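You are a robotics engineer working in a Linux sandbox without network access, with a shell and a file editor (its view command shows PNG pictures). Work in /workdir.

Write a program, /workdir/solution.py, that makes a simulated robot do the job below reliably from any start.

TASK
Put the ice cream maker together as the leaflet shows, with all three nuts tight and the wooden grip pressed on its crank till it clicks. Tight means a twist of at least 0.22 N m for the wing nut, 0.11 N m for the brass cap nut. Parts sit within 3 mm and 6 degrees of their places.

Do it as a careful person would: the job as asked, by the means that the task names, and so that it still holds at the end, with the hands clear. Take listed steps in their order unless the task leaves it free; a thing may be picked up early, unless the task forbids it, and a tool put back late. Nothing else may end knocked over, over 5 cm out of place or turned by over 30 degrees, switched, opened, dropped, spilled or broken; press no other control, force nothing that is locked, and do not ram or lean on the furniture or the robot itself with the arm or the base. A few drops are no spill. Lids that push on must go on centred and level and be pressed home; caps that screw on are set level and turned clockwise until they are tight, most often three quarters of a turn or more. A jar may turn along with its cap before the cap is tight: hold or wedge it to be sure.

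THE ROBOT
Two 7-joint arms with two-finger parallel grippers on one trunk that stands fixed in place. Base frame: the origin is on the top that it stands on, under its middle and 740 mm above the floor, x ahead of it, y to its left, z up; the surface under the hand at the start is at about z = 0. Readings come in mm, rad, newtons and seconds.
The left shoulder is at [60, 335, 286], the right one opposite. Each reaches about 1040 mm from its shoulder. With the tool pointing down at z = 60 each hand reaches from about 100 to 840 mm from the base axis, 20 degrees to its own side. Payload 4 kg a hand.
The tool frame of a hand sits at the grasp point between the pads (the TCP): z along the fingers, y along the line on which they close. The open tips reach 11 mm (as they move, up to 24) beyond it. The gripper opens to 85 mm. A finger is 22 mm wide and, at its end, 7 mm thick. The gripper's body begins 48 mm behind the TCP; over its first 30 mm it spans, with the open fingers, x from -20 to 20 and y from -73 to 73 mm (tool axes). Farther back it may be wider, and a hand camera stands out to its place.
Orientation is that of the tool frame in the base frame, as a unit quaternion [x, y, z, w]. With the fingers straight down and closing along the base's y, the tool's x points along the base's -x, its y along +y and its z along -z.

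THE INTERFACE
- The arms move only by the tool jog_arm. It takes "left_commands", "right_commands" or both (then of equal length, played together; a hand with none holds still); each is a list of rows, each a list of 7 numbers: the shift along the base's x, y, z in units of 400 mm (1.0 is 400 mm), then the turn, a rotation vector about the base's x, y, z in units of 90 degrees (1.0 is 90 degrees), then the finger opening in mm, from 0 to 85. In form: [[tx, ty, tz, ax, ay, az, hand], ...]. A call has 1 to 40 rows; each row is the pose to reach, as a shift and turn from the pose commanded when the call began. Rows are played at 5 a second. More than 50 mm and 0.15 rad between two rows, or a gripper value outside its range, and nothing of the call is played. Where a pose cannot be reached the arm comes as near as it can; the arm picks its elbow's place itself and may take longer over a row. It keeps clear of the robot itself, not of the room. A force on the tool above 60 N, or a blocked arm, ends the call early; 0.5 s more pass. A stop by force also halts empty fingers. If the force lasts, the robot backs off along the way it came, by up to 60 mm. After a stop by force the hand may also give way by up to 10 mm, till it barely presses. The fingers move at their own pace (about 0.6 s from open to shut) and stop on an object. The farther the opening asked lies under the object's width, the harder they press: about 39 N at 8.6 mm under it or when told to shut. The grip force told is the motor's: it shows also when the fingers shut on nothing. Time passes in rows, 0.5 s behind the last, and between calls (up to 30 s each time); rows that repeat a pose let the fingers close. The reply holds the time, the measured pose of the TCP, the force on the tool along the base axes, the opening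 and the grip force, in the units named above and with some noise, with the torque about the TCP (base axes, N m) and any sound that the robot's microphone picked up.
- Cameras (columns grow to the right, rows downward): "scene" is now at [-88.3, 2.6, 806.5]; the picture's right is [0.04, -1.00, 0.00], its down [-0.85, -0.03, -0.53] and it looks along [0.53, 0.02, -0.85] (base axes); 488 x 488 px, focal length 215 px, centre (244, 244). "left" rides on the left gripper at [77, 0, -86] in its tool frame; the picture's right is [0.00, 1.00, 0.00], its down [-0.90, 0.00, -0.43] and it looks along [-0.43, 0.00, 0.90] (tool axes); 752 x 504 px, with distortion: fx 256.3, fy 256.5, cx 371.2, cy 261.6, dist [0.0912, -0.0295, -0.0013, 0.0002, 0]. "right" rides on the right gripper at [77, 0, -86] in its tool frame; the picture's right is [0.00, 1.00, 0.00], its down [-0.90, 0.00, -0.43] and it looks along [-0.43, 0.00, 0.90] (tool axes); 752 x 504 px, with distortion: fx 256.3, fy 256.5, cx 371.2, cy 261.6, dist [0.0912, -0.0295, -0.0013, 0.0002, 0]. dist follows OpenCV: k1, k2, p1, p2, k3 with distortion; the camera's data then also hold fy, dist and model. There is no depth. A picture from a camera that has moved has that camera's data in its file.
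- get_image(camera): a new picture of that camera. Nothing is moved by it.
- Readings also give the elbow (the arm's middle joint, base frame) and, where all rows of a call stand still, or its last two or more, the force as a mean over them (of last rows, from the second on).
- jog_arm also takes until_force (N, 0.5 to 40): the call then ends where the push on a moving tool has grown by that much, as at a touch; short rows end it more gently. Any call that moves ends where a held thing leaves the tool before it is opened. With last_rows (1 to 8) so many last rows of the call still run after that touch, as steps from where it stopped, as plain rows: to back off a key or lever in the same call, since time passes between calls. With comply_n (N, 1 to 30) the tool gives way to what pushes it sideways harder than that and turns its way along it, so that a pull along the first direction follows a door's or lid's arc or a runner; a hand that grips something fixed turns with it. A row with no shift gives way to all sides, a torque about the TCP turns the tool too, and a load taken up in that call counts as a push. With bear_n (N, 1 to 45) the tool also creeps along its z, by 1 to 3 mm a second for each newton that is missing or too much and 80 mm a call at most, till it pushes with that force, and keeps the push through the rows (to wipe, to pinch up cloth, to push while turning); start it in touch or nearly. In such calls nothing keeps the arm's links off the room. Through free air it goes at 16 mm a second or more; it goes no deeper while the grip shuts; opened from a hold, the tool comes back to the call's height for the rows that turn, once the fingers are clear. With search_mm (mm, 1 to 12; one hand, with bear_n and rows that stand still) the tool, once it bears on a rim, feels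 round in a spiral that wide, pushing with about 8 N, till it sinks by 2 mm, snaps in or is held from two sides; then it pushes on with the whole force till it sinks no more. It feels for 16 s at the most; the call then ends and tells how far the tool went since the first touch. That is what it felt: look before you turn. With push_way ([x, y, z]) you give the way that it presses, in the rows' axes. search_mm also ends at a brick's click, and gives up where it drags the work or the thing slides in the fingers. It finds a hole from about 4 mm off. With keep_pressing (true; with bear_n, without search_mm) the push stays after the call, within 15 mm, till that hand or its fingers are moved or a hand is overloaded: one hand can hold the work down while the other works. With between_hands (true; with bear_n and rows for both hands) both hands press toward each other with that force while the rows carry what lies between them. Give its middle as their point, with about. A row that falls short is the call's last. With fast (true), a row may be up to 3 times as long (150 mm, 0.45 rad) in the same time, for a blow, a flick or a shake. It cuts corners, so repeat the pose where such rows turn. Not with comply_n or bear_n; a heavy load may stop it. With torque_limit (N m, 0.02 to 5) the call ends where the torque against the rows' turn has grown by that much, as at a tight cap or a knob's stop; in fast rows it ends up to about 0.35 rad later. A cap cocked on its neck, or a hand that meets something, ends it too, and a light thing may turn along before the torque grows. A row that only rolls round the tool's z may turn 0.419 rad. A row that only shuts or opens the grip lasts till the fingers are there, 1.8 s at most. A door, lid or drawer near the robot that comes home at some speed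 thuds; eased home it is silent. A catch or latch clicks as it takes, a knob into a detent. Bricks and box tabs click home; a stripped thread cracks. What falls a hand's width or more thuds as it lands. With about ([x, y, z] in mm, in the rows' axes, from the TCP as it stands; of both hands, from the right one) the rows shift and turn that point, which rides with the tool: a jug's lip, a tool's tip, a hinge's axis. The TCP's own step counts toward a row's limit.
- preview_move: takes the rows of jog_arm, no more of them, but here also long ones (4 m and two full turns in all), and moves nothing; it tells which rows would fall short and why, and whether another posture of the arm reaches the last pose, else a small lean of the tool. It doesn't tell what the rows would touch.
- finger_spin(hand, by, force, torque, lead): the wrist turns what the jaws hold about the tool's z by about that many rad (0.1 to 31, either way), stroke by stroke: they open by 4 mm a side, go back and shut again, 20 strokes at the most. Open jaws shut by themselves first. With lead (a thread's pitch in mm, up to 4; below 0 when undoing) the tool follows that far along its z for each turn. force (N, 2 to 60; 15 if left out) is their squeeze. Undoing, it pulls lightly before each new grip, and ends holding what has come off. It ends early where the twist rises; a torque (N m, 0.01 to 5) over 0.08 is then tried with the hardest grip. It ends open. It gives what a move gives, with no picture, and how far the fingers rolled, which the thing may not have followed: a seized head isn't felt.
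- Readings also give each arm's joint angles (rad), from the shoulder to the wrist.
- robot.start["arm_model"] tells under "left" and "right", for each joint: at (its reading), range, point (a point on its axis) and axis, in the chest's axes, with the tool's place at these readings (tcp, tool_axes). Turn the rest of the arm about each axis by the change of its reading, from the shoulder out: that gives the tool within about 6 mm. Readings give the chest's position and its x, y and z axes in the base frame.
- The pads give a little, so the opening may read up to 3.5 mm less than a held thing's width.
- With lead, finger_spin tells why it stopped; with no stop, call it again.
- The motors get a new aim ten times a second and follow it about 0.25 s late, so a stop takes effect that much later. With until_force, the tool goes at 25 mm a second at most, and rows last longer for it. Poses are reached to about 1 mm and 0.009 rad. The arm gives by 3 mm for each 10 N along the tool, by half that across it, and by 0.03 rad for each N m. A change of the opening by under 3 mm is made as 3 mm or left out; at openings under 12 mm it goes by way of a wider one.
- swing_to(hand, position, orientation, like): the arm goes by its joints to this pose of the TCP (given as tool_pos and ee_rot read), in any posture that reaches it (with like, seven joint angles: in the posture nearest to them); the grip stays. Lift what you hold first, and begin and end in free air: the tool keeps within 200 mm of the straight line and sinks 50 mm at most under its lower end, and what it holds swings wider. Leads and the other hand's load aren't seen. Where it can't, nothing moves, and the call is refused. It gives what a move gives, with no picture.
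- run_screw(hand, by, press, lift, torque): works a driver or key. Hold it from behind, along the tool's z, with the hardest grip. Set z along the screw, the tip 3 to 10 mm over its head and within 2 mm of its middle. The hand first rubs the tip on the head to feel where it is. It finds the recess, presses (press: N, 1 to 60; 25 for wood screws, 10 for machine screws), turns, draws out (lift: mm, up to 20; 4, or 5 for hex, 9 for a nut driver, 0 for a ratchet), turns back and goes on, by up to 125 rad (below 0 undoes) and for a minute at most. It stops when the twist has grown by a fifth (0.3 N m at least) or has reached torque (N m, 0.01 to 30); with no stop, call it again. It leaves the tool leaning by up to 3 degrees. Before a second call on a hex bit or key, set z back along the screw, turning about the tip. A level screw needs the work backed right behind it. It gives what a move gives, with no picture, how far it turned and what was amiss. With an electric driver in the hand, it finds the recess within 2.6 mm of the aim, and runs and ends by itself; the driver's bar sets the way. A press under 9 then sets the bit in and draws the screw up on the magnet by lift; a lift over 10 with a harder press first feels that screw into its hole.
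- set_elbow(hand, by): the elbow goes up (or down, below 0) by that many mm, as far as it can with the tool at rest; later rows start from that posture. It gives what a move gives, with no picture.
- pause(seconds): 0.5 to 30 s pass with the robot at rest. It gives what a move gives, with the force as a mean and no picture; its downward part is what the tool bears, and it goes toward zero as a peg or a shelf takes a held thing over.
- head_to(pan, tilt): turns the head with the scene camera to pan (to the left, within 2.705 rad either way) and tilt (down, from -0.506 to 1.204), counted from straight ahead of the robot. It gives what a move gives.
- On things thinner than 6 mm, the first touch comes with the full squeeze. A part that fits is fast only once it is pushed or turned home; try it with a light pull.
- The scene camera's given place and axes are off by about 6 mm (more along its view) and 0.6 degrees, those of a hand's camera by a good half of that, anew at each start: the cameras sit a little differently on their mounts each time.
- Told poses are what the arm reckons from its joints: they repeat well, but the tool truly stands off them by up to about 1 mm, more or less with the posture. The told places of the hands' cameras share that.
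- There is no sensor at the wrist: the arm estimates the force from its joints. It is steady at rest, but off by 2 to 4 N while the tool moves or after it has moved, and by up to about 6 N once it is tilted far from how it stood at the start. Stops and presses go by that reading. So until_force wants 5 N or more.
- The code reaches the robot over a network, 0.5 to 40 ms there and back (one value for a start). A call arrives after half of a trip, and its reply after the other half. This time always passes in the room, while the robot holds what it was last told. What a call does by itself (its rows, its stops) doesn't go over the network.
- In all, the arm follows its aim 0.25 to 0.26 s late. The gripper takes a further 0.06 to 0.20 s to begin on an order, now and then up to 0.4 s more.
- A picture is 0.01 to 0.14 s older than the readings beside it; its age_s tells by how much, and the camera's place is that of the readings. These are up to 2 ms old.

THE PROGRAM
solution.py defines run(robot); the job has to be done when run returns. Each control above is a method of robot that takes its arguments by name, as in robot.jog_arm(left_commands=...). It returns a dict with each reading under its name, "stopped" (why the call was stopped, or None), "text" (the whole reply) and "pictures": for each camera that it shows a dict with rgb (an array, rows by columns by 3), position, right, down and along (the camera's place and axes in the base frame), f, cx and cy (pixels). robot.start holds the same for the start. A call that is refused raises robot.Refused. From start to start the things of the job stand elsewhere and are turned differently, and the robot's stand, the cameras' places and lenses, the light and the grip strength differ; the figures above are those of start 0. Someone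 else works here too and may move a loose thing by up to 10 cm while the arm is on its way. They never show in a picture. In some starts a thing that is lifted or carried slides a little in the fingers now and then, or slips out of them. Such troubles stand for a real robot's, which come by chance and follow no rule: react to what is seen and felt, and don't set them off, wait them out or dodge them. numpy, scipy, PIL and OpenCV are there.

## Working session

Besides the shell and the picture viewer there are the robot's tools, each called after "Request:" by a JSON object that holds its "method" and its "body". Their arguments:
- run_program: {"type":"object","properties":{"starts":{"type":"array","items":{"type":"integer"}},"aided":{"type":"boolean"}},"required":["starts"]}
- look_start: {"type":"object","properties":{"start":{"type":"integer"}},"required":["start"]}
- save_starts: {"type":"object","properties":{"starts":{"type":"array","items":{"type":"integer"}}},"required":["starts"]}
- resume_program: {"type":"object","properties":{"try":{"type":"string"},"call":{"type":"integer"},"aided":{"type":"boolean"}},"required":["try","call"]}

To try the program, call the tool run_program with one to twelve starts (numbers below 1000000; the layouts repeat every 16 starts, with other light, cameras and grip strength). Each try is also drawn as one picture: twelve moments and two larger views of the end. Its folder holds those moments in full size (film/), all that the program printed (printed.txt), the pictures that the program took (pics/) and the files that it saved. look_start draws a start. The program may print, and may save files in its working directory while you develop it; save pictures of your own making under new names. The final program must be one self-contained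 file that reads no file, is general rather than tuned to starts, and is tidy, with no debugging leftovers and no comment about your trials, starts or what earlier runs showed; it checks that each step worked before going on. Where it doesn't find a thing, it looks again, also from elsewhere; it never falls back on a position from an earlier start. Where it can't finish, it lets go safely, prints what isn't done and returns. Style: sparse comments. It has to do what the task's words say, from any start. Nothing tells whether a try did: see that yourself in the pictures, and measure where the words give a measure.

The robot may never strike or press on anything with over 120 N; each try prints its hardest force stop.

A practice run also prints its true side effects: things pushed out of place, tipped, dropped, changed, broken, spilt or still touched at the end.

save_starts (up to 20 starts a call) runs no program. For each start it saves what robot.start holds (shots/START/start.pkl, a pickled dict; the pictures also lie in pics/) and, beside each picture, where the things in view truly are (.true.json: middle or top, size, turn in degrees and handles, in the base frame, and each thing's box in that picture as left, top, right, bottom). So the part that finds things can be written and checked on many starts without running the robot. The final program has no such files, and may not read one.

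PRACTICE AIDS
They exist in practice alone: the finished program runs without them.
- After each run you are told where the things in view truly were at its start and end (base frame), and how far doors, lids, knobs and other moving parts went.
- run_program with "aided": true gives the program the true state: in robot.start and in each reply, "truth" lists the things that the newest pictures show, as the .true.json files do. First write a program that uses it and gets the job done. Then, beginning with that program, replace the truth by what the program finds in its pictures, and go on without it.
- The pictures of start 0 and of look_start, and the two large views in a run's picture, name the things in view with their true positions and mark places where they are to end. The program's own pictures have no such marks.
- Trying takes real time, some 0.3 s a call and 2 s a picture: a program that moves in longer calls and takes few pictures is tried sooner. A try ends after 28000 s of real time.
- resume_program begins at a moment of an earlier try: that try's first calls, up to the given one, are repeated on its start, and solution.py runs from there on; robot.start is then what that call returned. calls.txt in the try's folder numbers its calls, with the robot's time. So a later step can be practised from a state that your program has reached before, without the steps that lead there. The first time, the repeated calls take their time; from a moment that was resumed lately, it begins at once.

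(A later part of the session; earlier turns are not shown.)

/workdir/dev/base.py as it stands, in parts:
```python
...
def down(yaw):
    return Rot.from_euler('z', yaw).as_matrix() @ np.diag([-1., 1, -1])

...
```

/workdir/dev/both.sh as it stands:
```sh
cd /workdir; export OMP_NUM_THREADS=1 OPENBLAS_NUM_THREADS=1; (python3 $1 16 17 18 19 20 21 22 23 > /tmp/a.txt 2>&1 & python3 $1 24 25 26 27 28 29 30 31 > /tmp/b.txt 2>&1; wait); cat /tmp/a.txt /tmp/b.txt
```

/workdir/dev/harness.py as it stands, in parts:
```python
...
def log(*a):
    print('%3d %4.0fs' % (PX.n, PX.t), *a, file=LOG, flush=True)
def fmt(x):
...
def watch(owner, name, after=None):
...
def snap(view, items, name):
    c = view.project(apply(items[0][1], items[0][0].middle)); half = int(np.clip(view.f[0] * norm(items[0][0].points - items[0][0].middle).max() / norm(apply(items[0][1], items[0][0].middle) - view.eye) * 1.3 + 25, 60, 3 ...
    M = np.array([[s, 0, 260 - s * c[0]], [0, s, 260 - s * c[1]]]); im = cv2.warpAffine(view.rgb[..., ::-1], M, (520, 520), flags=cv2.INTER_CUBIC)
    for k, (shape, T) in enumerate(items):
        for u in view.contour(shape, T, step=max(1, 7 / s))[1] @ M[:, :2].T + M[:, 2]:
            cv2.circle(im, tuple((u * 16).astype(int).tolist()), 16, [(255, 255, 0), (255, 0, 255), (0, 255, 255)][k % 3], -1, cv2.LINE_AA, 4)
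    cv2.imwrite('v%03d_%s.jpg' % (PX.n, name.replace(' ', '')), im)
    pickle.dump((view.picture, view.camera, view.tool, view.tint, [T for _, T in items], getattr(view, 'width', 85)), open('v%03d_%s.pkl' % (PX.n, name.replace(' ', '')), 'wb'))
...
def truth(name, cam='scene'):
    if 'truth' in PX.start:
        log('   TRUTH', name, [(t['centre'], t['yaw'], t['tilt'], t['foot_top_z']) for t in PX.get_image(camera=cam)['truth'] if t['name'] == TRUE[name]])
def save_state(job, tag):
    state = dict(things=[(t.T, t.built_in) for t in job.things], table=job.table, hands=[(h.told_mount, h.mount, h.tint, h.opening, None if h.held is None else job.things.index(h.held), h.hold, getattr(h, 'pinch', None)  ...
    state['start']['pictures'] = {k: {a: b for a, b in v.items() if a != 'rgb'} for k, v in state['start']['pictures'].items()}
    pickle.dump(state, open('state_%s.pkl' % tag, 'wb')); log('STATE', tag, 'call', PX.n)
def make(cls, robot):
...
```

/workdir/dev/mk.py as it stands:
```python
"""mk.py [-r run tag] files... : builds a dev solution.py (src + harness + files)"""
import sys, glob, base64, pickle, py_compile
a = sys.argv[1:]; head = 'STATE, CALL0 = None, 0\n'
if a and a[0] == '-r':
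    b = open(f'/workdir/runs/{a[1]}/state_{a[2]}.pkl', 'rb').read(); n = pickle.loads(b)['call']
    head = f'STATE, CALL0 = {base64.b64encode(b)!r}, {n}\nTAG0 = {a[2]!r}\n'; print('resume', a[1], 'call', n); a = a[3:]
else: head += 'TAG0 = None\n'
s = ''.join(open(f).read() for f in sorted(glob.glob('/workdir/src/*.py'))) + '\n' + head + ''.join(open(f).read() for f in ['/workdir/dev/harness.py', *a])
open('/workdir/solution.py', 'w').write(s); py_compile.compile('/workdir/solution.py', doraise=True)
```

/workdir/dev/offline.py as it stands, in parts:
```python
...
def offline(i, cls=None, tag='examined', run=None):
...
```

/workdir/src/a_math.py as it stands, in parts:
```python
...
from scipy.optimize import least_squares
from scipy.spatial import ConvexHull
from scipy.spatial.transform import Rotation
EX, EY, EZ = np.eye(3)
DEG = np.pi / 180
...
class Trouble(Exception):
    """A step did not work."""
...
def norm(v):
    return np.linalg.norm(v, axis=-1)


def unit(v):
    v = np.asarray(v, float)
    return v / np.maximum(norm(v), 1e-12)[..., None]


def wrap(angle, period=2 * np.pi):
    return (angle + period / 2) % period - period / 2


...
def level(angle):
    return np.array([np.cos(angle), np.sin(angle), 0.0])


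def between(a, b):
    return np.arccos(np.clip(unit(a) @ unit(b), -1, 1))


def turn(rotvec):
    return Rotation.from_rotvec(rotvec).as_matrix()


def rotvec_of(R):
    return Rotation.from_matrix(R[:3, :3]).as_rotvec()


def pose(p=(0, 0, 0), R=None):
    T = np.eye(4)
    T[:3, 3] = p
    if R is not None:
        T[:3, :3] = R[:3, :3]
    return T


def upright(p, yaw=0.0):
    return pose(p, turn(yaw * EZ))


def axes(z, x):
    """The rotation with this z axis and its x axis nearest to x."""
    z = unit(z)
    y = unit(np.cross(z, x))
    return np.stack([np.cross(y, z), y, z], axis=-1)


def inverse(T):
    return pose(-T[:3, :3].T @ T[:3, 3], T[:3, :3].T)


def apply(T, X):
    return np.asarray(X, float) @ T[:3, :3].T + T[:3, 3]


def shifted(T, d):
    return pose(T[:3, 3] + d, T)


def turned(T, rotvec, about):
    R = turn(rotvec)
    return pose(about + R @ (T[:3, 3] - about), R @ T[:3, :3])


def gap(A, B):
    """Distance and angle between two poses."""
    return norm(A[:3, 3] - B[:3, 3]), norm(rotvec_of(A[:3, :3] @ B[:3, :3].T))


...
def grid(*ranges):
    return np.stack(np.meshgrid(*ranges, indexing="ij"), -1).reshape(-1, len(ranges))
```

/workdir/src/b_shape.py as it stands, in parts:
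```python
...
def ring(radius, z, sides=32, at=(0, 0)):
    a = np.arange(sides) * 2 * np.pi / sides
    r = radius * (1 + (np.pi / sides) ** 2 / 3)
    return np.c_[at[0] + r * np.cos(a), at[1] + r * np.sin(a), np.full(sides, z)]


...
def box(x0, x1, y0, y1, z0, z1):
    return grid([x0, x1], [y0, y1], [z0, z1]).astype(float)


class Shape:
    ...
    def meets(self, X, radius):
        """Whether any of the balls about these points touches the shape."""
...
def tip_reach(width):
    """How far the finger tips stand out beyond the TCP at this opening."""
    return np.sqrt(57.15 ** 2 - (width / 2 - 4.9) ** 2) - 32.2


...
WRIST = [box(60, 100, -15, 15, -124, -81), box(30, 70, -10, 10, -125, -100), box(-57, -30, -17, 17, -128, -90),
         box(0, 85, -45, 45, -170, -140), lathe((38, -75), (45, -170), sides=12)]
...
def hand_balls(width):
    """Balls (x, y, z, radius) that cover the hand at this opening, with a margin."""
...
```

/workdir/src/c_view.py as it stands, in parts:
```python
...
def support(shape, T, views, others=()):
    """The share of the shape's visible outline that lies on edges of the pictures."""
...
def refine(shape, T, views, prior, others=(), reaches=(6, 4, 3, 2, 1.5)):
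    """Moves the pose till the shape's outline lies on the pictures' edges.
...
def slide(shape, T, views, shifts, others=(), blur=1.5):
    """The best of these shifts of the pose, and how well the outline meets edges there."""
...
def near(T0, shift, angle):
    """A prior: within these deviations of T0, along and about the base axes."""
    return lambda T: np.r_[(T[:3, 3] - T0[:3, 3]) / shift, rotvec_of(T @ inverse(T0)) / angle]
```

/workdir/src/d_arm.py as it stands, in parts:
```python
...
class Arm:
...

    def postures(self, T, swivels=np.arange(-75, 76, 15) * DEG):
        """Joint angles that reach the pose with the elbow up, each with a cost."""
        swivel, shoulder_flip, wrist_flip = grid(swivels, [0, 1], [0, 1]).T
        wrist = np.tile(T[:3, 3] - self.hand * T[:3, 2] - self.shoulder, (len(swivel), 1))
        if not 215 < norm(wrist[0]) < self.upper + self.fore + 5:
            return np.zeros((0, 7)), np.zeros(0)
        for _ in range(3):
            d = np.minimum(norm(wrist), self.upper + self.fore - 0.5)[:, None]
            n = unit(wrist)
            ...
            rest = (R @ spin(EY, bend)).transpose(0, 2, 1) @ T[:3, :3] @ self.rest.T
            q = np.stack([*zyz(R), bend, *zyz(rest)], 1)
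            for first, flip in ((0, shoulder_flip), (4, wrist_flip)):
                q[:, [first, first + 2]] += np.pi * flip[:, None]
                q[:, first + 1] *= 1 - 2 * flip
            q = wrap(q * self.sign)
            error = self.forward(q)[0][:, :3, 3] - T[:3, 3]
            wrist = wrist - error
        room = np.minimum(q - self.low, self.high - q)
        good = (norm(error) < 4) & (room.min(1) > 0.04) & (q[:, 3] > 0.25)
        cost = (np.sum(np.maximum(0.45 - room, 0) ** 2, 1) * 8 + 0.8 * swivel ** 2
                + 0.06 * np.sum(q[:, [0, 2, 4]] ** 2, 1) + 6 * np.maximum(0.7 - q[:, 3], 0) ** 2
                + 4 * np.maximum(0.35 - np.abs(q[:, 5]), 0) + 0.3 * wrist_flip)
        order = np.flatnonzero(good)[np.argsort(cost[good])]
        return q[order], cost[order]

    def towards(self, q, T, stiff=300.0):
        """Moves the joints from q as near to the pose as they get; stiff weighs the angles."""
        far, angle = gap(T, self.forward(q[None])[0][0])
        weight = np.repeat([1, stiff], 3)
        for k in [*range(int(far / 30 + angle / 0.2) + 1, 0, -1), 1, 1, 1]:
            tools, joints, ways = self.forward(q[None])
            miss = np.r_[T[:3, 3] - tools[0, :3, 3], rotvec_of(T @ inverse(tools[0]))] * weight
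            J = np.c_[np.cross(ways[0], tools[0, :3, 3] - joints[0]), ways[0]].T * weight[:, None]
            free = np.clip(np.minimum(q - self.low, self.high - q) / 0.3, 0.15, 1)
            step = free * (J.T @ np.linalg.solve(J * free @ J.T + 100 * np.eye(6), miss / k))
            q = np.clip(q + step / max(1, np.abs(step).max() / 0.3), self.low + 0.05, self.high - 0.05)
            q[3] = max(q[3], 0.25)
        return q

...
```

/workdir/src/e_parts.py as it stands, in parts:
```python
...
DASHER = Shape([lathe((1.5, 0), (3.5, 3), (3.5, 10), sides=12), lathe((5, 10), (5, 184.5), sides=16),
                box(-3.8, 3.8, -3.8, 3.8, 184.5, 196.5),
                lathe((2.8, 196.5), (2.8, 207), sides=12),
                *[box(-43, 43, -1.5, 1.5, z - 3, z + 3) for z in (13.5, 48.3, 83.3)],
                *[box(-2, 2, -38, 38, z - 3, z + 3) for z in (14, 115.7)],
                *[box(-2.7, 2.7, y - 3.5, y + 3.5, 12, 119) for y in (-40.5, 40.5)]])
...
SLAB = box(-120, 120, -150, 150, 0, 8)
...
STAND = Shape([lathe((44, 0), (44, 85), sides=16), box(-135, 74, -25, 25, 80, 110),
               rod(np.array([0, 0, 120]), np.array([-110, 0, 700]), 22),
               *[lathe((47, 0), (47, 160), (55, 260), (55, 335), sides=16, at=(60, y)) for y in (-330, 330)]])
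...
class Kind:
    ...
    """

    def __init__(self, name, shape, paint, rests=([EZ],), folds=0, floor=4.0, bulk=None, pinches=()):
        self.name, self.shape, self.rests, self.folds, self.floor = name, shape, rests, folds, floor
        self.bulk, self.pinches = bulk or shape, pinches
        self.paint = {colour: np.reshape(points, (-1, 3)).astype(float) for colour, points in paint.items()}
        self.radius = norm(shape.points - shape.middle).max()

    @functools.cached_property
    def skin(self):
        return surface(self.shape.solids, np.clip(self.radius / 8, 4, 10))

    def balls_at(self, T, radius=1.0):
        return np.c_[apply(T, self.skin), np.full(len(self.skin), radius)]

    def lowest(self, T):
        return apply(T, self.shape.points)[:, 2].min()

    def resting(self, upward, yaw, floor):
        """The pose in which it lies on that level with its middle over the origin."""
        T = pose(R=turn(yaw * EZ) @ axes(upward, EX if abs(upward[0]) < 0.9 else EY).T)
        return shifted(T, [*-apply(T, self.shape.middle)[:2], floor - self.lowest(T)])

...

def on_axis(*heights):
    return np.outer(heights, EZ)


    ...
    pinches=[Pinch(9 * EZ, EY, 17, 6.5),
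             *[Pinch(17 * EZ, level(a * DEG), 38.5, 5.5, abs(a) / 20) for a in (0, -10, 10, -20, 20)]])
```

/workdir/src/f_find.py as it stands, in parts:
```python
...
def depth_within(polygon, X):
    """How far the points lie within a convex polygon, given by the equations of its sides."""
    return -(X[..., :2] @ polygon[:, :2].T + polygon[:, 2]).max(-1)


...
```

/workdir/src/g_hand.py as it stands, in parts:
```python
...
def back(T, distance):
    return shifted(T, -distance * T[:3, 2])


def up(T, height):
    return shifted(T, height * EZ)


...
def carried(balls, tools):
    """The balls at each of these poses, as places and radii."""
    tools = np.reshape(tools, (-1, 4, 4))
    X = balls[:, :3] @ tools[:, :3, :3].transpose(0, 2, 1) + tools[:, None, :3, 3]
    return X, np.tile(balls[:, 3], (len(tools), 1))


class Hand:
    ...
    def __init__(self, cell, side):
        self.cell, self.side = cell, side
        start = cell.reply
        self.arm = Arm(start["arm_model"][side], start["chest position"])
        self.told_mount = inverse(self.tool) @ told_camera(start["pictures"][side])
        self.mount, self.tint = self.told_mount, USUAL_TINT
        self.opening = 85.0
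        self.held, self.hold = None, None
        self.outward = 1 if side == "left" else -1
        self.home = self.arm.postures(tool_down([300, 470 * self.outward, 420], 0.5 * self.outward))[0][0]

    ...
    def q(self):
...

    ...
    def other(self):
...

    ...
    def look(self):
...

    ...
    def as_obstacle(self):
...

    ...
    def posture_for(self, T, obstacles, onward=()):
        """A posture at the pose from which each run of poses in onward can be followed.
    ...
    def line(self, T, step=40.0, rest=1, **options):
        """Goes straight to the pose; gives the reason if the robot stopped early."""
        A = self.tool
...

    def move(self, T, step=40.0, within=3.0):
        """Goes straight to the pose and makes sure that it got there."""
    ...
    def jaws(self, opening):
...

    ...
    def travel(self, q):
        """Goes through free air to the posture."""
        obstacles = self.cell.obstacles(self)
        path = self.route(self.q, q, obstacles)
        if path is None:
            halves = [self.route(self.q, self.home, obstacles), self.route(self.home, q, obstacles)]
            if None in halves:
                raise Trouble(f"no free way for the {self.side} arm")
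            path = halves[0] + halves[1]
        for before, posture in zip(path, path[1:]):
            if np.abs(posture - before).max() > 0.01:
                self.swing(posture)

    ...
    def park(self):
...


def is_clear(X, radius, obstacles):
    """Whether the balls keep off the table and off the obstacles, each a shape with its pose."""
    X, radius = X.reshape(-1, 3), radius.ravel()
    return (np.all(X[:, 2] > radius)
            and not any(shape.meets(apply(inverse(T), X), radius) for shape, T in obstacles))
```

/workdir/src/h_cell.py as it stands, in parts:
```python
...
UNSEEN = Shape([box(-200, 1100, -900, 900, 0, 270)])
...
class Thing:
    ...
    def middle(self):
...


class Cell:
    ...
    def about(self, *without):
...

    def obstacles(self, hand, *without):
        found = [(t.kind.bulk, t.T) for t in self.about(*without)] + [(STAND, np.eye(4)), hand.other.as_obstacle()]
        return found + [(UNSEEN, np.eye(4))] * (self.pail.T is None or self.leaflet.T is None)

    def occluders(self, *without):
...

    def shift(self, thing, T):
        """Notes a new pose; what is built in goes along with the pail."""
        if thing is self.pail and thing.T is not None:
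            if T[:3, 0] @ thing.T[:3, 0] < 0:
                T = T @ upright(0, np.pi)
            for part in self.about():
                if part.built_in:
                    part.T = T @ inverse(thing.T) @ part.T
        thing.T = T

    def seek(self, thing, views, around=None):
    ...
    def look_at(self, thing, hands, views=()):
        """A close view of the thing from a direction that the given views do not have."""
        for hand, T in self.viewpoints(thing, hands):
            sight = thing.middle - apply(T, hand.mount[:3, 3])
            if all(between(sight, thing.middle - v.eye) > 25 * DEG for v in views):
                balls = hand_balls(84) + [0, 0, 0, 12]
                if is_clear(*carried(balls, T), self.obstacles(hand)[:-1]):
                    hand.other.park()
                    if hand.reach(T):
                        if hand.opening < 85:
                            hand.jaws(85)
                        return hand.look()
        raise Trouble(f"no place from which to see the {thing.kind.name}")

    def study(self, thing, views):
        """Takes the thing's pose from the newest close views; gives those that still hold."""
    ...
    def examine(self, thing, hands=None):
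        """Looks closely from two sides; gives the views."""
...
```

```bash
cd /workdir && python3 - <<'EOF'
p='src/d_arm.py'; s=open(p).read()
s=s.replace('''    def towards(self, q, T''','''    def strain(self, places, pointing):
        """A quick estimate of the postures' cost for many places and directions of the tool."""
        wrist = places - self.hand * pointing - self.shoulder
        d = norm(wrist)[..., None]
        ahead = (d * d + self.upper ** 2 - self.fore ** 2) / (2 * d)
        n = wrist / d
        elbow = ahead * n + np.sqrt(np.maximum(self.upper ** 2 - ahead ** 2, 1)) * unit(EZ - n * n[..., 2:])
        bend = np.arccos(np.clip(np.sum(unit(wrist - elbow) * pointing, -1), -1, 1))
        d = d[..., 0]
        cost = ((d - 520) / 210) ** 4 + 12 * np.maximum(bend - 1.6, 0) ** 2 + 4 * np.maximum(0.35 - bend, 0)
        return np.where((d > 235) & (d < self.upper + self.fore - 6) & (bend < 2.45), cost, np.inf)

    def towards(self, q, T''')
open(p,'w').write(s)

p='src/e_parts.py'; s=open(p).read()
a=s.index('    @functools.cached_property\n    def grasps'); b=s.index('def on_axis')
s=s[:a]+'''    def twin(self, T, like):
        """Of the poses that look just like T, the one nearest to like."""
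        R = T[:3, :3].T @ like[:3, :3]
        yaw = np.arctan2(R[1, 0] - R[0, 1], R[0, 0] + R[1, 1])
        return T @ upright(0, yaw - wrap(yaw, 2 * np.pi / self.folds) if self.folds else yaw)

    @functools.cached_property
    def grasps(self):
        """Tool poses in the thing's frame, each with its pinch."""
        poses, pinches = [], []
        for pinch, flip, angle in itertools.product(self.pinches, (1, -1), np.arange(-150, 151, 15) * DEG):
            y = unit(pinch.way) * flip
            z = turn(angle * y) @ -EZ
            R = axes(z, np.cross(y, z))
            for aside in (0, -5, 5) if self.radius < 45 and angle else (0,):
                G = pose(pinch.point + R @ [aside, 0, pinch.depth - tip_reach(pinch.width)], R)
                balls = hand_balls(round(pinch.width) + 5)
                if not self.bulk.meets(apply(G, balls[:, :3]), balls[:, 3]):
                    poses.append(G)
                    pinches.append(pinch._replace(cost=pinch.cost + 0.03 * abs(aside)))
        return np.array(poses), pinches


'''+s[b:]
open(p,'w').write(s)

p='src/h_cell.py'; s=open(p).read()
a=s.index("        if thing is self.pail and thing.T is not None:"); b=s.index("        thing.T = T\n")
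s=s[:a]+'''        if thing.T is not None:
            T = thing.kind.twin(T, thing.T)
            for part in self.about() if thing is self.pail else ():
                if part.built_in:
                    part.T = T @ inverse(thing.T) @ part.T
'''+s[b:]
s=s.replace('''    def obstacles(self, hand, *without):
        found = [(t.kind.bulk, t.T) for t in self.about(*without)] + [(STAND, np.eye(4)), hand.other.as_obstacle()]
        return found + [(UNSEEN, np.eye(4))] * (self.pail.T is None or self.leaflet.T is None)
''','''    def obstacles(self, *without):
        found = [(t.kind.bulk, t.T) for t in self.about(*without)] + [(STAND, np.eye(4))]
        return found + [(UNSEEN, np.eye(4))] * (self.pail.T is None or self.leaflet.T is None)
''')
s=s.replace("self.obstacles(hand)[:-1]","self.obstacles()")
open(p,'w').write(s)

p='src/g_hand.py'; s=open(p).read()
s=s.replace("obstacles = self.cell.obstacles(self)","obstacles = [*self.cell.obstacles(), self.other.as_obstacle()]")
s=s.replace("self.held, self.hold = None, None","self.held, self.hold, self.pinch = None, None, None")
s=s.replace('''def is_clear(X, radius, obstacles):
    """Whether the balls keep off the table and off the obstacles, each a shape with its pose."""
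    X, radius = X.reshape(-1, 3), radius.ravel()
    return (np.all(X[:, 2] > radius)
            and not any(shape.meets(apply(inverse(T), X), radius) for shape, T in obstacles))
''','''def is_clear(X, radius, obstacles, margin=0.0):
    """Whether the balls keep off the table and off the obstacles, each a shape with its pose."""
    X, radius = X.reshape(-1, 3), radius.ravel()
    if len(X) == 0:
        return True
    low, high = X.min(0) - radius.max() - margin, X.max(0) + radius.max() + margin
    for shape, T in obstacles if np.all(X[:, 2] > radius) else [(None, None)]:
        if shape is None:
            return False
        corners = apply(T, shape.points)
        if np.all((corners.min(0) < high) & (corners.max(0) > low)):
            if shape.meets(apply(inverse(T), X), radius + margin):
                return False
    return True
'''.replace('''    if len(X) == 0:
        return True
''','''    if len(X) == 0 or np.any(X[:, 2] < radius):
        return len(X) == 0
''').replace('''obstacles if np.all(X[:, 2] > radius) else [(None, None)]:
        if shape is None:
            return False
''','''obstacles:
'''))
open(p,'w').write(s)
EOF
cat > src/i_plan.py <<'EOF'


# ---------------------------------------------------------------- choosing grasps

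STAND_OFF = 65.0
BULGES = np.r_[np.concatenate(WRIST), box(-30, 30, -45, 45, -100, -58), box(-14, 14, -50, 50, -38, -22)]
BULGES = BULGES[ConvexHull(BULGES).vertices]


class Access(NamedTuple):
    """How a hand gets to a grasp: with open fingers from behind, with the thing from above."""
    cost: float
    tool: np.ndarray
    opening: float
    lift: np.ndarray
    behind: np.ndarray
    above: np.ndarray


class Seat(NamedTuple):
    """Where a part may go in the machine, from how high it is lowered, and in which grasps."""
    poses: np.ndarray
    rise: float
    allows: object


class Plan(NamedTuple):
    """One carry: to the part's seat if goals is None, else to one of the goals on the table."""
    cost: float
    hand: Hand
    grasp: np.ndarray
    pinch: Pinch
    goals: object


def awkwardness(hand, poses, grasps):
    """A quick estimate of the cost of each grasp (columns) at each pose (rows)."""
    R = poses[:, :3, :3].transpose(0, 2, 1)
    places, pointing = grasps[:, :3, 3] @ R + poses[:, None, :3, 3], grasps[:, :3, 2] @ R
    upward = np.einsum("pi,gij->pgj", poses[:, 2, :3], grasps[:, :3, :3])
    possible = (upward[..., 2] < 0.05) & (np.abs(upward[..., 1]) < 0.6)
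    upward, places, pointing = upward[possible], places[possible], pointing[possible]
    lowest = places[:, 2] + (upward @ BULGES.T).min(1)
    cost = np.full(possible.shape, np.inf)
    cost[possible] = np.where(lowest > 7, hand.arm.strain(places, pointing), np.inf) + (
        (np.arccos(np.clip(-upward[:, 2], -1, 1)) / 0.9) ** 2 + (upward[:, 1] / 0.3) ** 2)
    return cost


class Planner(Cell):
    """Chooses how to take a part and where to put it down on the way."""

    def access(self, hand, thing, T, grasp, width, rise=None):
        """The way to the grasp with the thing at T: lying about, or in its seat if rise is given."""
        kind, tool = thing.kind, T @ grasp
        obstacles = self.obstacles(thing)
        if not is_clear(*carried(hand_balls(round(width)), tool), obstacles):
            return None
        way = [back(tool, share * STAND_OFF) for share in (0, 0.15, 0.4, 0.7, 1)]
        for play, cost in ((20, 0.0), (12, 0.7), (7, 3.0)):
            opening = round(width + play)
            balls = carried(hand_balls(opening), way)
            if is_clear(*balls, [*obstacles, (kind.bulk, T)]):
                break
        else:
            return None
        loose = self.obstacles(thing, *self.boards)
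        cost += 0.8 * sum(not is_clear(*balls, loose, margin) for margin in (3, 8))
        lift = (rise or 50) * EZ
        if rise is None:
            load = np.r_[hand_balls(round(width)), kind.balls_at(inverse(grasp))]
            for aside in (0 * EZ, *ring(20, 0, 8), None):
                if aside is None:
                    cost += 5
                elif is_clear(*carried(load, [shifted(tool, k * (lift + aside)) for k in (0.3, 0.6, 1)]), loose):
                    lift = lift + aside
                    break
        found = hand.posture_for(tool, obstacles, ([way[-1]], [shifted(tool, lift)]))
        if found is None:
            return None
        return Access(cost + 0.5 * hand.arm.cost(np.array(found)).max(), tool, opening, lift, *found[1:])

    def free_spots(self, thing, count=4):
        """Level places with room around them, as points on the table or on a board."""
        X = grid(np.arange(200.0, 720, 15), np.arange(-420.0, 520, 15), [0])
        reach = thing.kind.radius + 12
        room = depth_within(self.table, X) - reach
        cost = np.where(room > 30, 2 * np.maximum(1 - room / 130, 0) ** 2, np.inf)
        cost += np.min([((norm(X - hand.arm.shoulder) - 580) / 200) ** 2 for hand in self.hands], 0)
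        for board in set(self.about()) & set(self.boards):
            within = (SLAB.max(0) - np.abs(apply(inverse(board.T), X)))[:, :2].min(1)
            cost[np.abs(within) < 0.7 * reach + 8] = np.inf
            X[within > 0, 2] = SLAB[:, 2].max()
        for shape, T in self.obstacles(thing):
            skin = apply(T, np.concatenate(shape.skins))
            skin = skin[skin[:, 2] > (9.5 if shape.solids[0] is SLAB else 0)]
            room = cKDTree(skin[:, :2]).query(X[:, :2])[0] - reach
            cost += np.where(room > 10, 3 * np.maximum(1 - room / (50 + min(skin[:, 2].max(), 150)), 0) ** 2, np.inf)
        spots = []
        while len(spots) < count and np.isfinite(cost.min()):
            spots.append((X[cost.argmin()], cost.min()))
            cost[norm(X - spots[-1][0]) < 90] = np.inf
        return spots

    def stopovers(self, thing):
        """Poses to put the thing down in, with their costs: upright ones, then ones lying as now."""
        kind, upward = thing.kind, thing.T[2, :3]
        usual = min(kind.rests[0], key=lambda rest: -max(rest @ twin for twin in (upward, upward * [-1, -1, 1])))
        if kind.folds == 0:
            usual = unit(upward * [1, 1, 0]) * norm(usual[:2]) + usual[2] * EZ
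        elif usual[:2] @ upward[:2] < 0:
            usual = usual * [-1, -1, 1]
        spots = self.free_spots(thing)
        for way_up in [EZ] * (kind is not dasher_kind) + [usual] * bool(usual[2] < 0.9):
            found = [(shifted(kind.resting(way_up, yaw, spot[2]), spot * [1, 1, 0]), cost)
                     for spot, cost in spots for yaw in np.arange(24) * 15 * DEG]
            if found:
                yield np.array([T for T, _ in found]), np.array([cost for _, cost in found])

    def plan(self, thing, seat, regrasp_cost):
        """The first carry of the cheapest way from where the thing lies to its seat."""
        grasps, pinches = thing.kind.grasps
        own = np.array([pinch.cost for pinch in pinches])
        allowed = np.array([seat.allows(grasp, pinch) for grasp, pinch in zip(grasps, pinches)])
        goals = seat.poses
        onward = {hand: awkwardness(hand, goals, grasps) + np.where(allowed, 0, np.inf) for hand in self.hands}
        for poses, costs in self.stopovers(thing):
            there = {hand: awkwardness(hand, poses, grasps) for hand in self.hands}
            rest = np.min([(there[hand] + own + onward[hand].min(0)).min(1) for hand in self.hands], 0)
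            onward = {hand: np.r_[onward[hand], there[hand] + (rest + 0.5 * costs + regrasp_cost)[:, None]]
                      for hand in self.hands}
            goals = np.r_[goals, poses]
        options = []
        for hand in self.hands:
            first = awkwardness(hand, thing.T[None], grasps)[0] + own
            total = first + onward[hand].min(0)
            options += [(total[k], first[k], hand, k) for k in np.flatnonzero(np.isfinite(total))]
        best = Plan(np.inf, None, None, None, None)
        for estimate, first, hand, k in sorted(options, key=lambda option: option[0])[:500]:
            if estimate + 0.6 > best.cost:
                break
            pick = self.access(hand, thing, thing.T, grasps[k], pinches[k].width)
            order = np.argsort(onward[hand][:, k])[:40]
            order = order[np.isfinite(onward[hand][order, k])]
            for j in order if pick else ():
                cost = first + pick.cost + onward[hand][j, k]
                if cost + 0.3 > best.cost:
                    break
                final = j < len(seat.poses)
                put = self.access(hand, thing, goals[j], grasps[k], pinches[k].width, seat.rise if final else None)
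                if put and cost + put.cost < best.cost:
                    others = order[(order >= len(seat.poses)) & (onward[hand][order, k] < onward[hand][j, k] + 1)]
                    best = Plan(cost + put.cost, hand, grasps[k], pinches[k], None if final else goals[[j, *others]])
        if best.hand is None:
            raise Trouble(f"no way to take hold of the {thing.kind.name}")
        return best
EOF
python3 - <<'EOF'
p='/workdir/src/d_arm.py'; s=open(p).read()
a=s.index("        room = np.minimum(q - self.low, self.high - q)\n        good"); b=s.index("        order = np.flatnonzero(good)")
s=s[:a]+'''        good = (norm(error) < 4) & (self.room(q).min(1) > 0.04) & (q[:, 3] > 0.25)
        cost = self.cost(q) + 0.8 * swivel ** 2 + 0.3 * wrist_flip
'''+s[b:]
s=s.replace('''    def postures(self, T''','''    def room(self, q):
        return np.minimum(q - self.low, self.high - q)

    def cost(self, q):
        """How near rows of joint angles are to limits and to stretched joints."""
        return (8 * np.sum(np.maximum(0.45 - self.room(q), 0) ** 2, 1) + 0.06 * np.sum(q[:, [0, 2, 4]] ** 2, 1)
                + 6 * np.maximum(0.7 - q[:, 3], 0) ** 2 + 4 * np.maximum(0.35 - np.abs(q[:, 5]), 0))

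    def postures(self, T''')
s=s.replace("np.clip(np.minimum(q - self.low, self.high - q) / 0.3, 0.15, 1)","np.clip(self.room(q) / 0.3, 0.15, 1)")
open(p,'w').write(s)
p='/workdir/src/a_math.py'; s=open(p).read()
s=s.replace("from scipy.spatial import ConvexHull","from scipy.spatial import ConvexHull, cKDTree")
open(p,'w').write(s)
EOF
cat > /tmp/tplan.py <<'EOF'
exec(open('/workdir/dev/offline.py').read())
def lean_of(G): return between(G[:3, 2], -EZ) / DEG
def around(T): return np.array([T @ upright(0, a) for a in np.arange(24) * 15 * DEG])
def top(G, p): return lean_of(G) < 1
for i in map(int, sys.argv[1:]):
    c = offline(i, Planner); P = c.pail.T; at = lambda z, x=0: P @ pose([x, 0, z])
    seats = [(c.can, Seat(around(at(16)), 170, lambda G, p: lean_of(G) < 20)),
      (c.dasher, Seat(around(at(18)), 165, lambda G, p: p.point[2] > 150 and lean_of(G) < 65 and G[2, 0] < 0.01)),
      (c.lid, Seat(around(at(156)), 85, lambda G, p: lean_of(G) < 20)),
      (c.frame, Seat(around(at(180))[::12], 60, lambda G, p: lean_of(G) < 20)),
      (c.wing_nuts[0], Seat(around(at(191, 110)), 35, lambda G, p: top(G, p) and p.width < 20)),
      (c.wing_nuts[1], Seat(around(at(191, -110)), 35, lambda G, p: top(G, p) and p.width < 20)),
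      (c.crank, Seat(around(at(202)), 40, lambda G, p: top(G, p) and p.width > 20)),
      (c.cap, Seat(around(at(214)), 35, top)),
      (c.grip, Seat(around(at(210) @ pose([0, 65, 0])), 45, top))]
    out = []
    for t, seat in seats:
        t0 = time.time(); txt = ''
        try:
            for n in range(4):
                p = c.plan(t, seat, 3 + n); A = t.T @ p.grasp
                txt += '%s%.0f/%.0f(%.1f)' % (p.hand.side[0], lean_of(A), abs(np.arcsin(A[2, 1])) / DEG, p.cost)
                if p.goals is None: break
                t.T = p.goals[0]; txt += '>%s[%d,%d]%.0f ' % ('S' if t.T[2, 2] > .9 else 'L', *t.middle[:2], lean_of(t.T @ p.grasp))
        except Trouble as e: txt += ' FAIL'
        out.append('%s %s %.0fs' % (t.kind.name[:4], txt, time.time() - t0)); t.T = seat.poses[0]; t.built_in = True
    print(i % 16, ' | '.join(out), flush=True)
EOF
python3 /tmp/tplan.py 0 2
```

```text
Traceback (most recent call last):
  File "/tmp/tplan.py", line 21, in <module>
    p = c.plan(t, seat, 3 + n); A = t.T @ p.grasp
  File "/workdir/src/i_plan.py", line 126, in plan
    onward = {hand: awkwardness(hand, goals, grasps) + np.where(allowed, 0, np.inf) for hand in self.hands}
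                    ~~~~~~~~~~~^^^^^^^^^^^^^^^^^^^^^
  File "/workdir/src/i_plan.py", line 39, in awkwardness
    places, pointing = grasps[:, :3, 3] @ R + poses[:, None, :3, 3], grasps[:, :3, 2] @ R
                       ~~~~~~^^^^^^^^^^
IndexError: too many indices for array: array is 1-dimensional, but 3 were indexed
```

```bash
cd /workdir && sed -i 's/hand_balls(round(pinch.width) + 5)/hand_balls(round(pinch.width) + 9)/' src/e_parts.py && python3 /tmp/tplan.py 0 2
```

```text
0 can r1/0(0.1) 1s | dash l30/0(3.9) 0s | lid r2/0(0.0) 0s | fram r0/0(0.1) 0s | wing  FAIL 0s | wing r3/0(9.0)>L[650,-420]0 r0/0(10.2)>L[650,-420]0 r0/0(12.2)>L[650,-420]0 r0/0(14.2)>L[650,-420]0  1s | cran r2/2(0.9) 1s | cap  l2/0(0.0) 0s | grip l10/1(6.2)>S[635,-105]75 r0/0(0.1) 1s
2 can r8/1(0.1) 0s | dash l49/3(6.5) 0s | lid r1/0(0.0) 0s | fram r15/0(0.2) 0s | wing l3/3(9.2)>L[470,210]0 r0/0(11.2)>L[230,225]0 r0/0(12.9)>L[230,225]0 r0/0(14.9)>L[230,225]0  1s | wing l1/0(10.0)>L[470,210]0 r0/0(11.4)>L[215,255]0 r0/0(13.1)>L[215,255]0 r0/0(15.1)>L[215,255]0  1s | cran r2/2(1.0) 1s | cap  l1/0(0.0) 0s | grip r9/1(8.7)>L[665,-75]10 r40/1(6.4)>S[665,-75]45 r0/0(0.3) 1s
```

```bash
cd /workdir && python3 - <<'EOF'
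p='src/e_parts.py'; s=open(p).read()
s=s.replace("for aside in (0, -5, 5) if self.radius < 45 and angle else (0,):","for aside in (0, -3.5, 3.5, -6.5, 6.5) if self.radius < 35 and angle else (0,):")
s=s.replace("level(a * DEG), 38.5, 5.5,","level(a * DEG), 38.5, 4.5,")
open(p,'w').write(s)
p='src/i_plan.py'; s=open(p).read()
s=s.replace("""        (np.arccos(np.clip(-upward[:, 2], -1, 1)) / 0.9) ** 2 + (upward[:, 1] / 0.3) ** 2)""","""        (np.arccos(np.clip(-upward[:, 2], -1, 1)) / 0.9) ** 2 + (upward[:, 1] / 0.3) ** 2
        + np.maximum(20 - lowest, 0) / 8)""")
open(p,'w').write(s)
EOF
export OMP_NUM_THREADS=1 OPENBLAS_NUM_THREADS=1; sh dev/both.sh /tmp/tplan.py
```

```text
0 can r1/0(0.1) 1s | dash l30/0(3.9) 0s | lid r2/0(0.0) 0s | fram r0/0(0.1) 0s | wing  FAIL 0s | wing r3/0(9.2)>L[650,-420]0 r30/0(6.4)>S[650,-420]60 r0/0(0.8) 1s | cran r2/2(0.9) 1s | cap  l2/0(0.0) 1s | grip l10/1(6.3)>S[635,-105]75 r0/0(0.1) 2s
1 can r0/0(0.1) 0s | dash r33/15(4.4) 0s | lid r1/0(0.1) 0s | fram r1/1(1.0) 0s | wing r46/1(5.5)>S[200,135]45 r0/0(0.9) 1s | wing r15/3(9.2)>L[710,-420]15 r45/0(6.6)>S[200,135]45 r0/0(0.9) 1s | cran r1/1(0.9) 1s | cap  r1/0(0.1) 0s | grip l29/0(4.7)>S[635,-165]45 r0/0(0.0) 1s
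2 can r8/1(0.1) 0s | dash l49/3(6.5) 0s | lid r1/0(0.0) 0s | fram r15/0(0.2) 0s | wing l3/3(9.2)>L[470,210]0 r15/0(11.1)>L[230,225]15 r45/0(7.6)>S[230,225]45 r0/0(0.9) 1s | wing l31/0(7.1)>S[215,255]60 r0/0(0.9) 1s | cran r2/2(1.0) 1s | cap  l1/0(0.0) 0s | grip r9/1(8.7)>L[665,-75]10 r40/1(6.4)>S[665,-75]45 r0/0(0.3) 2s
3 can r5/1(0.3) 2s | dash r45/0(2.4) 0s | lid r1/0(0.5) 0s | fram r5/2(0.3) 0s | wing  FAIL 0s | wing  FAIL 0s | cran r1/1(1.0) 1s | cap  l2/0(0.1) 0s | grip r25/2(4.9)>S[575,-165]60 r0/0(0.0) 1s
4 can r0/0(0.2) 0s | dash r36/10(3.8) 0s | lid r1/0(0.3) 0s | fram r14/1(0.2) 0s | wing l46/1(5.6)>S[500,-255]45 r0/0(0.8) 1s | wing r2/1(9.4)>L[500,-255]0 r45/0(7.1)>S[500,-255]45 r0/0(1.9) 1s | cran r2/2(0.9) 1s | cap  r2/0(0.2) 0s | grip l40/1(4.7)>S[575,-180]45 r0/0(0.1) 1s
5 can r1/0(0.1) 0s | dash l49/1(3.6) 0s | lid r2/0(0.1) 0s | fram r22/0(0.5) 0s | wing r12/0(9.1)>L[680,-360]15 r30/0(6.7)>S[230,240]60 r0/0(0.9) 1s | wing r47/1(5.7)>S[230,240]45 r0/0(0.9) 1s | cran r3/3(1.0) 1s | cap  l0/0(0.0) 0s | grip l38/1(5.5)>S[680,-150]45 r0/0(0.2) 1s
6 can r0/0(0.1) 0s | dash r31/31(17.0)>L[200,-165]30 l45/0(2.1) 0s | lid r0/0(0.0) 0s | fram r14/0(0.2) 0s | wing l1/0(9.2)>L[470,210]0 r15/0(11.1)>L[230,240]15 r45/0(7.6)>S[230,240]45 r0/0(0.9) 1s | wing r30/2(10.5)>L[230,240]30 r0/0(10.9)>L[230,240]0 r45/0(7.6)>S[230,240]45 r0/0(0.9) 1s | cran r1/1(0.9) 1s | cap  r2/0(0.5) 0s | grip r42/2(5.4)>S[665,-75]45 r0/0(0.2) 1s
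7 can r4/0(0.1) 0s | dash  FAIL 0s | lid r1/0(0.2) 0s | fram r15/1(0.2) 0s | wing r58/0(14.0)>L[560,-345]60 r0/0(10.7)>L[560,-345]0 r45/0(7.6)>S[200,180]45 r0/0(0.9) 2s | wing r32/0(5.7)>S[560,-240]60 r0/0(0.8) 1s | cran r1/1(1.0) 1s | cap  r2/0(0.7) 0s | grip l25/0(5.2)>S[650,-120]60 r0/0(0.3) 1s
8 can r9/0(0.1) 1s | dash l16/9(11.1)>L[200,-165]15 r45/0(2.1) 1s | lid r1/0(0.0) 0s | fram r15/1(0.5) 0s | wing l44/2(5.4)>S[215,225]45 r0/0(0.9) 1s | wing r15/2(9.3)>L[575,-315]15 r30/0(6.8)>S[575,-315]60 r0/0(0.8) 1s | cran r1/1(0.9) 1s | cap  l1/0(0.0) 1s | grip r11/3(8.9)>L[665,-75]10 r10/3(7.2)>S[665,-75]75 r0/0(0.2) 3s
9 can r10/1(0.1) 0s | dash r29/27(19.4)>L[200,-165]30 l15/0(10.6)>L[200,-165]15 l15/0(11.6)>L[200,-165]15 l15/0(12.6)>L[200,-165]15  1s | lid r2/0(0.0) 0s | fram r15/1(0.2) 0s | wing r32/2(6.7)>S[215,225]60 r0/0(0.9) 1s | wing r44/0(6.4)>S[215,240]45 r0/0(0.9) 1s | cran r0/0(1.1) 1s | cap  l0/0(0.1) 0s | grip r26/1(4.9)>S[665,-75]45 r0/0(0.2) 1s
10 can l7/2(0.1) 0s | dash r45/0(2.3) 0s | lid r1/0(0.3) 0s | fram r2/2(0.3) 0s | wing r3/1(9.1)>L[710,-390]0 r30/0(6.6)>S[710,-390]60 r0/0(1.0) 1s | wing r4/0(8.9)>L[710,-390]0 r30/0(6.7)>S[710,-390]60 r0/0(1.2) 1s | cran r1/0(1.0) 1s | cap  l1/0(0.1) 0s | grip r7/1(8.5)>L[605,-195]6 l54/1(6.4)>S[605,-195]45 r0/0(0.0) 2s
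11 can l6/1(0.1) 0s | dash l45/0(2.0) 0s | lid r1/0(0.3) 0s | fram r8/7(0.4) 0s | wing  FAIL 0s | wing r32/2(6.4)>S[710,-420]60 r0/0(1.0) 1s | cran r0/0(0.9) 1s | cap  r2/1(0.2) 0s | grip r7/1(7.5)>S[605,-195]75 r0/0(0.2) 1s
12 can r0/0(0.1) 0s | dash r52/3(5.3) 0s | lid r0/0(0.1) 0s | fram r0/0(0.2) 0s | wing r45/0(5.4)>S[200,135]45 r0/0(0.9) 1s | wing l49/2(5.7)>S[200,135]45 r0/0(1.1) 1s | cran r2/2(0.8) 1s | cap  r1/0(0.0) 0s | grip r21/1(5.8)>S[590,-195]60 r0/0(0.0) 1s
13 can r3/0(0.0) 0s | dash l51/3(2.2) 0s | lid r2/0(0.0) 0s | fram r15/1(0.2) 0s | wing r45/1(5.3)>S[200,165]45 r0/0(0.9) 1s | wing  FAIL 0s | cran r1/1(0.9) 1s | cap  r14/0(3.5)>S[215,180]15 r0/0(0.1) 1s | grip l38/2(4.8)>S[200,180]45 r0/0(0.1) 1s
14 can r0/0(0.1) 0s | dash l45/35(6.2) 0s | lid r1/0(0.0) 0s | fram r1/1(1.1) 0s | wing r45/0(5.8)>S[215,225]45 r0/0(0.9) 1s | wing  FAIL 0s | cran r0/0(1.0) 1s | cap  r1/0(0.1) 0s | grip l23/1(5.5)>S[665,-75]60 r0/0(0.2) 1s
15 can l6/0(0.1) 0s | dash  FAIL 0s | lid r2/0(0.0) 0s | fram r15/0(0.4) 0s | wing r2/2(8.4)>L[200,150]0 r0/0(10.5)>L[200,150]0 r0/0(12.5)>L[200,150]0 r0/0(14.5)>L[200,150]0  1s | wing l31/0(5.3)>S[200,150]60 r0/0(0.9) 1s | cran r2/1(1.2) 1s | cap  r1/0(0.0) 0s | grip r26/3(5.5)>S[680,-165]60 r0/0(0.2) 1s
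```

```bash
cd /workdir
cp /tmp/tplan.py dev/tplan.py
cat > src/j_carry.py <<'EOF'


# ---------------------------------------------------------------- taking and carrying parts

LEVELS = np.array([0.0, 8.0, 18.0])


class Slipped(Trouble):
    """A part has left the fingers."""


def settled(kind, T):
    """The pose with small errors of tilt and height taken out."""
    if kind.floor == 0 or between(T[:3, 2], EZ) < (3.5 if kind.radius > 45 else 9) * DEG:
        T = turned(T, np.cross(T[:3, 2], EZ), apply(T, kind.shape.middle))
    drop = LEVELS - kind.lowest(T)
    drop = drop[np.abs(drop).argmin()]
    return up(T, drop) if abs(drop) < 3.5 else T


def in_fingers(tool, hold, pinch, shift, swing):
    """A prior for a held thing, which can slide along the pads and swing about their line."""
    def prior(T):
        H = inverse(tool) @ T
        return np.r_[(apply(H, pinch.point) - apply(hold, pinch.point)) / [shift, 0.5, shift],
                     rotvec_of(H @ inverse(hold)) / [0.02, swing, 0.03]]
    return prior


class Carrier(Planner):
    """Takes parts, checks how they sit in the fingers, and puts them down."""

    def pinpoint(self, thing, view):
        """Corrects a resting thing's place from one close view."""
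        T = settled(thing.kind, thing.T)
        prior = near(T, np.array([5, 5, 0.3]), np.array([0.01, 0.01, 0.1]))
        self.shift(thing, refine(thing.kind.shape, T, [view], prior, self.occluders(thing)))

    def pick(self, thing, plan, views):
        """Takes the thing and lifts it; tells whether it is in the fingers."""
        hand, grasp, pinch = plan.hand, plan.grasp, plan.pinch
        way = self.access(hand, thing, thing.T, grasp, pinch.width)
        hand.other.park()
        hand.travel(way.behind)
        for _ in range(3):
            hand.jaws(way.opening)
            views = self.study(thing, [*views, hand.look()])
            if not views:
                return False
            self.pinpoint(thing, views[-1])
            way = self.access(hand, thing, thing.T, grasp, pinch.width)
            far, angle = gap(back(way.tool, STAND_OFF), hand.tool) if way else (np.inf, 0)
            if far > 30 or angle > 0.3:
                return False
            if far < 7 and way.opening == hand.opening:
                break
            hand.move(back(way.tool, STAND_OFF))
        hand.move(back(way.tool, 25), within=1.5)
        touched = hand.line(way.tool, step=3, rest=2, until_force=8)
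        if not touched:
            hand.jaws(0)
        if touched or not pinch.width - 4.5 < max(hand.width, 0.1) < pinch.width + 3 or hand.width < 1:
            self.let_go(hand, way.opening)
            return False
        hold = inverse(hand.tool) @ thing.T
        across = hold[:3, :3] @ pinch.way
        hold = turned(hold, np.cross(across, EY * np.sign(across[1])), apply(hold, pinch.point))
        hand.held, hand.hold, hand.pinch = thing, shifted(hold, -apply(hold, pinch.point) * EY), pinch
        thing.T = None
        hand.line(shifted(hand.tool, way.lift), step=12)
        self.check_hold(hand)
        return True

    def let_go(self, hand, opening, distance=STAND_OFF):
        if hand.held is not None:
            hand.held.T, hand.held = hand.tool @ hand.hold, None
        hand.jaws(opening)
        hand.line(back(hand.tool, distance), step=15)

    def check_hold(self, hand):
        """Measures how the part sits in the fingers; gives the picture."""
        view = hand.look()
        thing, pinch = hand.held, hand.pinch
        kind = thing.kind
        if hand.width < max(1, pinch.width - 8):
            hand.held = None
            raise Slipped(f"the {kind.name} slipped out of the fingers")
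        T = view.tool @ hand.hold
        fit = refine(kind.shape, T, [view], in_fingers(view.tool, hand.hold, pinch, 0.7, 0.05))
        best = (support(kind.shape, fit, [view]) + 0.06, fit)
        shifts = grid(np.arange(-8, 8.1), [0], np.arange(-8, 14.1)) @ view.tool[:3, :3].T
        swung = [slide(kind.shape, turned(T, angle * DEG * view.tool[:3, 1], apply(T, pinch.point)), [view], shifts)
                 for angle in range(-40, 41, 4)]
        for _, start in sorted(swung, key=lambda item: -item[0])[:3]:
            fit = refine(kind.shape, start, [view], in_fingers(view.tool, hand.hold, pinch, 4, 0.4))
            best = max(best, (support(kind.shape, fit, [view]), fit), key=lambda item: item[0])
        hand.hold = inverse(view.tool) @ kind.twin(best[1], T)
        return view

    def bring(self, hand, goals, rise=None):
        """Carries the held thing to above the handiest of the goals; gives that goal and the way to it."""
        grasp = inverse(hand.hold)
        costs = awkwardness(hand, goals, grasp[None])[:, 0] + (0.02 if rise is None else 0) * np.arange(len(goals))
        best = (np.inf, None, None)
        for j in np.argsort(costs):
            if costs[j] >= best[0]:
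                break
            way = self.access(hand, hand.held, goals[j], grasp, hand.pinch.width, rise)
            if way and costs[j] + way.cost < best[0]:
                best = (costs[j] + way.cost, goals[j], way)
        if best[1] is None:
            raise Trouble(f"no way to bring the {hand.held.kind.name} there")
        hand.travel(best[2].above)
        return best[1:]

    def set_down(self, hand, goals):
        goal, way = self.bring(hand, goals)
        self.check_hold(hand)
        tool = goal @ inverse(hand.hold)
        hand.move(up(tool, 12))
        hand.line(up(tool, -0.8), step=1.5, rest=2, until_force=6)
        self.let_go(hand, way.opening)

    def fetch(self, thing, seat):
        """Gets the part into a hand, held so that it can go to its seat."""
        for attempt in range(9):
            views = self.examine(thing)
            thing.T = settled(thing.kind, thing.T)
            plan = self.plan(thing, seat, 3 + 0.5 * attempt)
            if self.pick(thing, plan, views):
                if plan.goals is None:
                    return plan.hand
                self.set_down(plan.hand, plan.goals)
        raise Trouble(f"the {thing.kind.name} is not to be had")
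EOF
cat >> dev/harness.py <<'EOF'
def _held(r, c, h):
    snap(r, [(h.held.kind.shape, r.tool @ h.hold)], 'hold_' + h.held.kind.name)
    return '%s pinch at %s axis %s w %.1f sup %.2f' % (h.held.kind.name, apply(h.hold, h.pinch.point), np.array2string(h.hold[:3, 2], precision=3), h.width, support(h.held.kind.shape, r.tool @ h.hold, [r]))
watch(Carrier, 'check_hold', _held)
def _planned(p, c, t, *a):
    A = t.T @ p.grasp
    return '%s cost %.1f lean %.0f/%.0f pinch %s w%.0f at %s %s' % (p.hand.side, p.cost, between(A[:3, 2], -EZ) / DEG, np.arcsin(A[2, 1]) / DEG, p.pinch.point, p.pinch.width, apply(inverse(p.grasp), p.pinch.point), 'final' if p.goals is None else fmt(p.goals[0]))
watch(Planner, 'plan', _planned)
def _pinned(r, c, t, v):
    snap(v, [(t.kind.shape, t.T)], 'pin_' + t.kind.name); return fmt(t.T)
watch(Carrier, 'pinpoint', _pinned)
watch(Carrier, 'pick')
def lean_of(G): return between(G[:3, 2], -EZ) / DEG
def around(T): return np.array([T @ upright(0, a) for a in np.arange(24) * 15 * DEG])
def pic(h, name, items=None):
    v = h.look()
    if items: snap(v, items, name)
    else: cv2.imwrite('v%03d_%s.jpg' % (PX.n, name), v.rgb[..., ::-1])
    return v
EOF
sed -i "s/^watch(globals(), 'search'.*$//" dev/harness.py
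cat > /tmp/x7.py <<'EOF'
def run(robot):
    c = make(Carrier, robot)
    try: go(c)
    except Exception: log(traceback.format_exc())
def go(c):
    views = c.examine(c.pail); c.pail.T = settled(pail_kind, c.pail.T)
    at = lambda z, x=0: c.pail.T @ pose([x, 0, z])
    seat = Seat(around(at(16)), 170, lambda G, p: lean_of(G) < 20)
    h = c.fetch(c.can, seat)
    goal, way = c.bring(h, seat.poses, seat.rise)
    c.check_hold(h)
    tool = goal @ inverse(h.hold)
    h.move(up(tool, 170)); h.move(up(tool, 25)); h.line(up(tool, -4), step=2, until_force=7)
    log('can', fmt(h.tool @ h.hold)); c.let_go(h, way.opening); c.can.built_in = True; c.can.T = goal
    truth('can'); save_state(c, 'can')
    seat = Seat(around(at(18)), 165, lambda G, p: p.point[2] > 150 and lean_of(G) < 65 and G[2, 0] < 0.01)
    h = c.fetch(c.dasher, seat)
    goal, way = c.bring(h, seat.poses, seat.rise)
    c.check_hold(h)
    tool = goal @ inverse(h.hold)
    h.move(up(tool, 165)); c.check_hold(h); tool = goal @ inverse(h.hold)
    h.move(up(tool, 155)); truth('dasher'); h.line(up(tool, 25), step=5, until_force=7); save_state(c, 'dasher_in')
    h.line(up(tool, -6), step=1, until_force=6)
    log('dasher', fmt(h.tool @ h.hold)); truth('dasher')
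    c.let_go(h, way.opening); c.dasher.built_in = True; truth('dasher')
    pic(h, 'after', [(DASHER, c.dasher.T)]); save_state(c, 'dasher')
EOF
python3 dev/mk.py -r 015_start28 survey /tmp/x7.py
```

```text
resume 015_start28 call 29
```

Request:
{"method": "resume_program", "body": {"try": "015_start28", "call": 29, "aided": true}}

```text
start 28: the program ran to its end; ended at 241 s after 77 calls; force stops 0; side effects: none; picture: runs/016_start28/film.png
truly, at the start (base frame, mm): ice cream pail middle [364.0, -68.0, 104.0], turned -138.0 degrees; cream can middle [169.0, 82.0, 81.0], turned 141.0 degrees; dasher middle [381.0, 71.0, 32.0], turned -105.0 degrees; can lid middle [461.0, -243.0, 21.0], turned 138.0 degrees; cross frame middle [651.0, -262.0, 29.0], turned -135.0 degrees; crank arm middle [569.0, -163.0, 26.0], turned 135.0 degrees; wing nut middle [467.0, 109.0, 8.0], turned 171.0 degrees; wing nut middle [548.0, -287.0, 16.0], turned 4.0 degrees; brass cap nut middle [608.0, -82.0, 18.0], turned -180.0 degrees; crank grip middle [676.0, -382.0, 12.0], turned 117.0 degrees; ice cream parts board middle [590.0, -202.0, 9.0], turned 135.0 degrees; ice cream maker leaflet middle [388.0, -464.0, 133.0], turned 133.0 degrees; ice cream parts board middle [217.0, 185.0, 9.0], turned 138.0 degrees
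truly, at the end (base frame, mm): ice cream pail middle [360.0, -56.0, 104.0], turned -128.0 degrees; cream can middle [359.0, -55.0, 89.0], turned 70.0 degrees; dasher middle [391.0, 12.0, 166.0], turned 127.0 degrees; can lid middle [461.0, -243.0, 21.0], turned 138.0 degrees; cross frame middle [651.0, -262.0, 29.0], turned -135.0 degrees; crank arm middle [569.0, -163.0, 26.0], turned 135.0 degrees; wing nut middle [548.0, -287.0, 16.0], turned 4.0 degrees; brass cap nut middle [608.0, -82.0, 18.0], turned -180.0 degrees; crank grip middle [676.0, -382.0, 12.0], turned 117.0 degrees; ice cream maker leaflet middle [388.0, -464.0, 133.0], turned 133.0 degrees; ice cream parts board middle [217.0, 185.0, 9.0], turned 138.0 degrees
```

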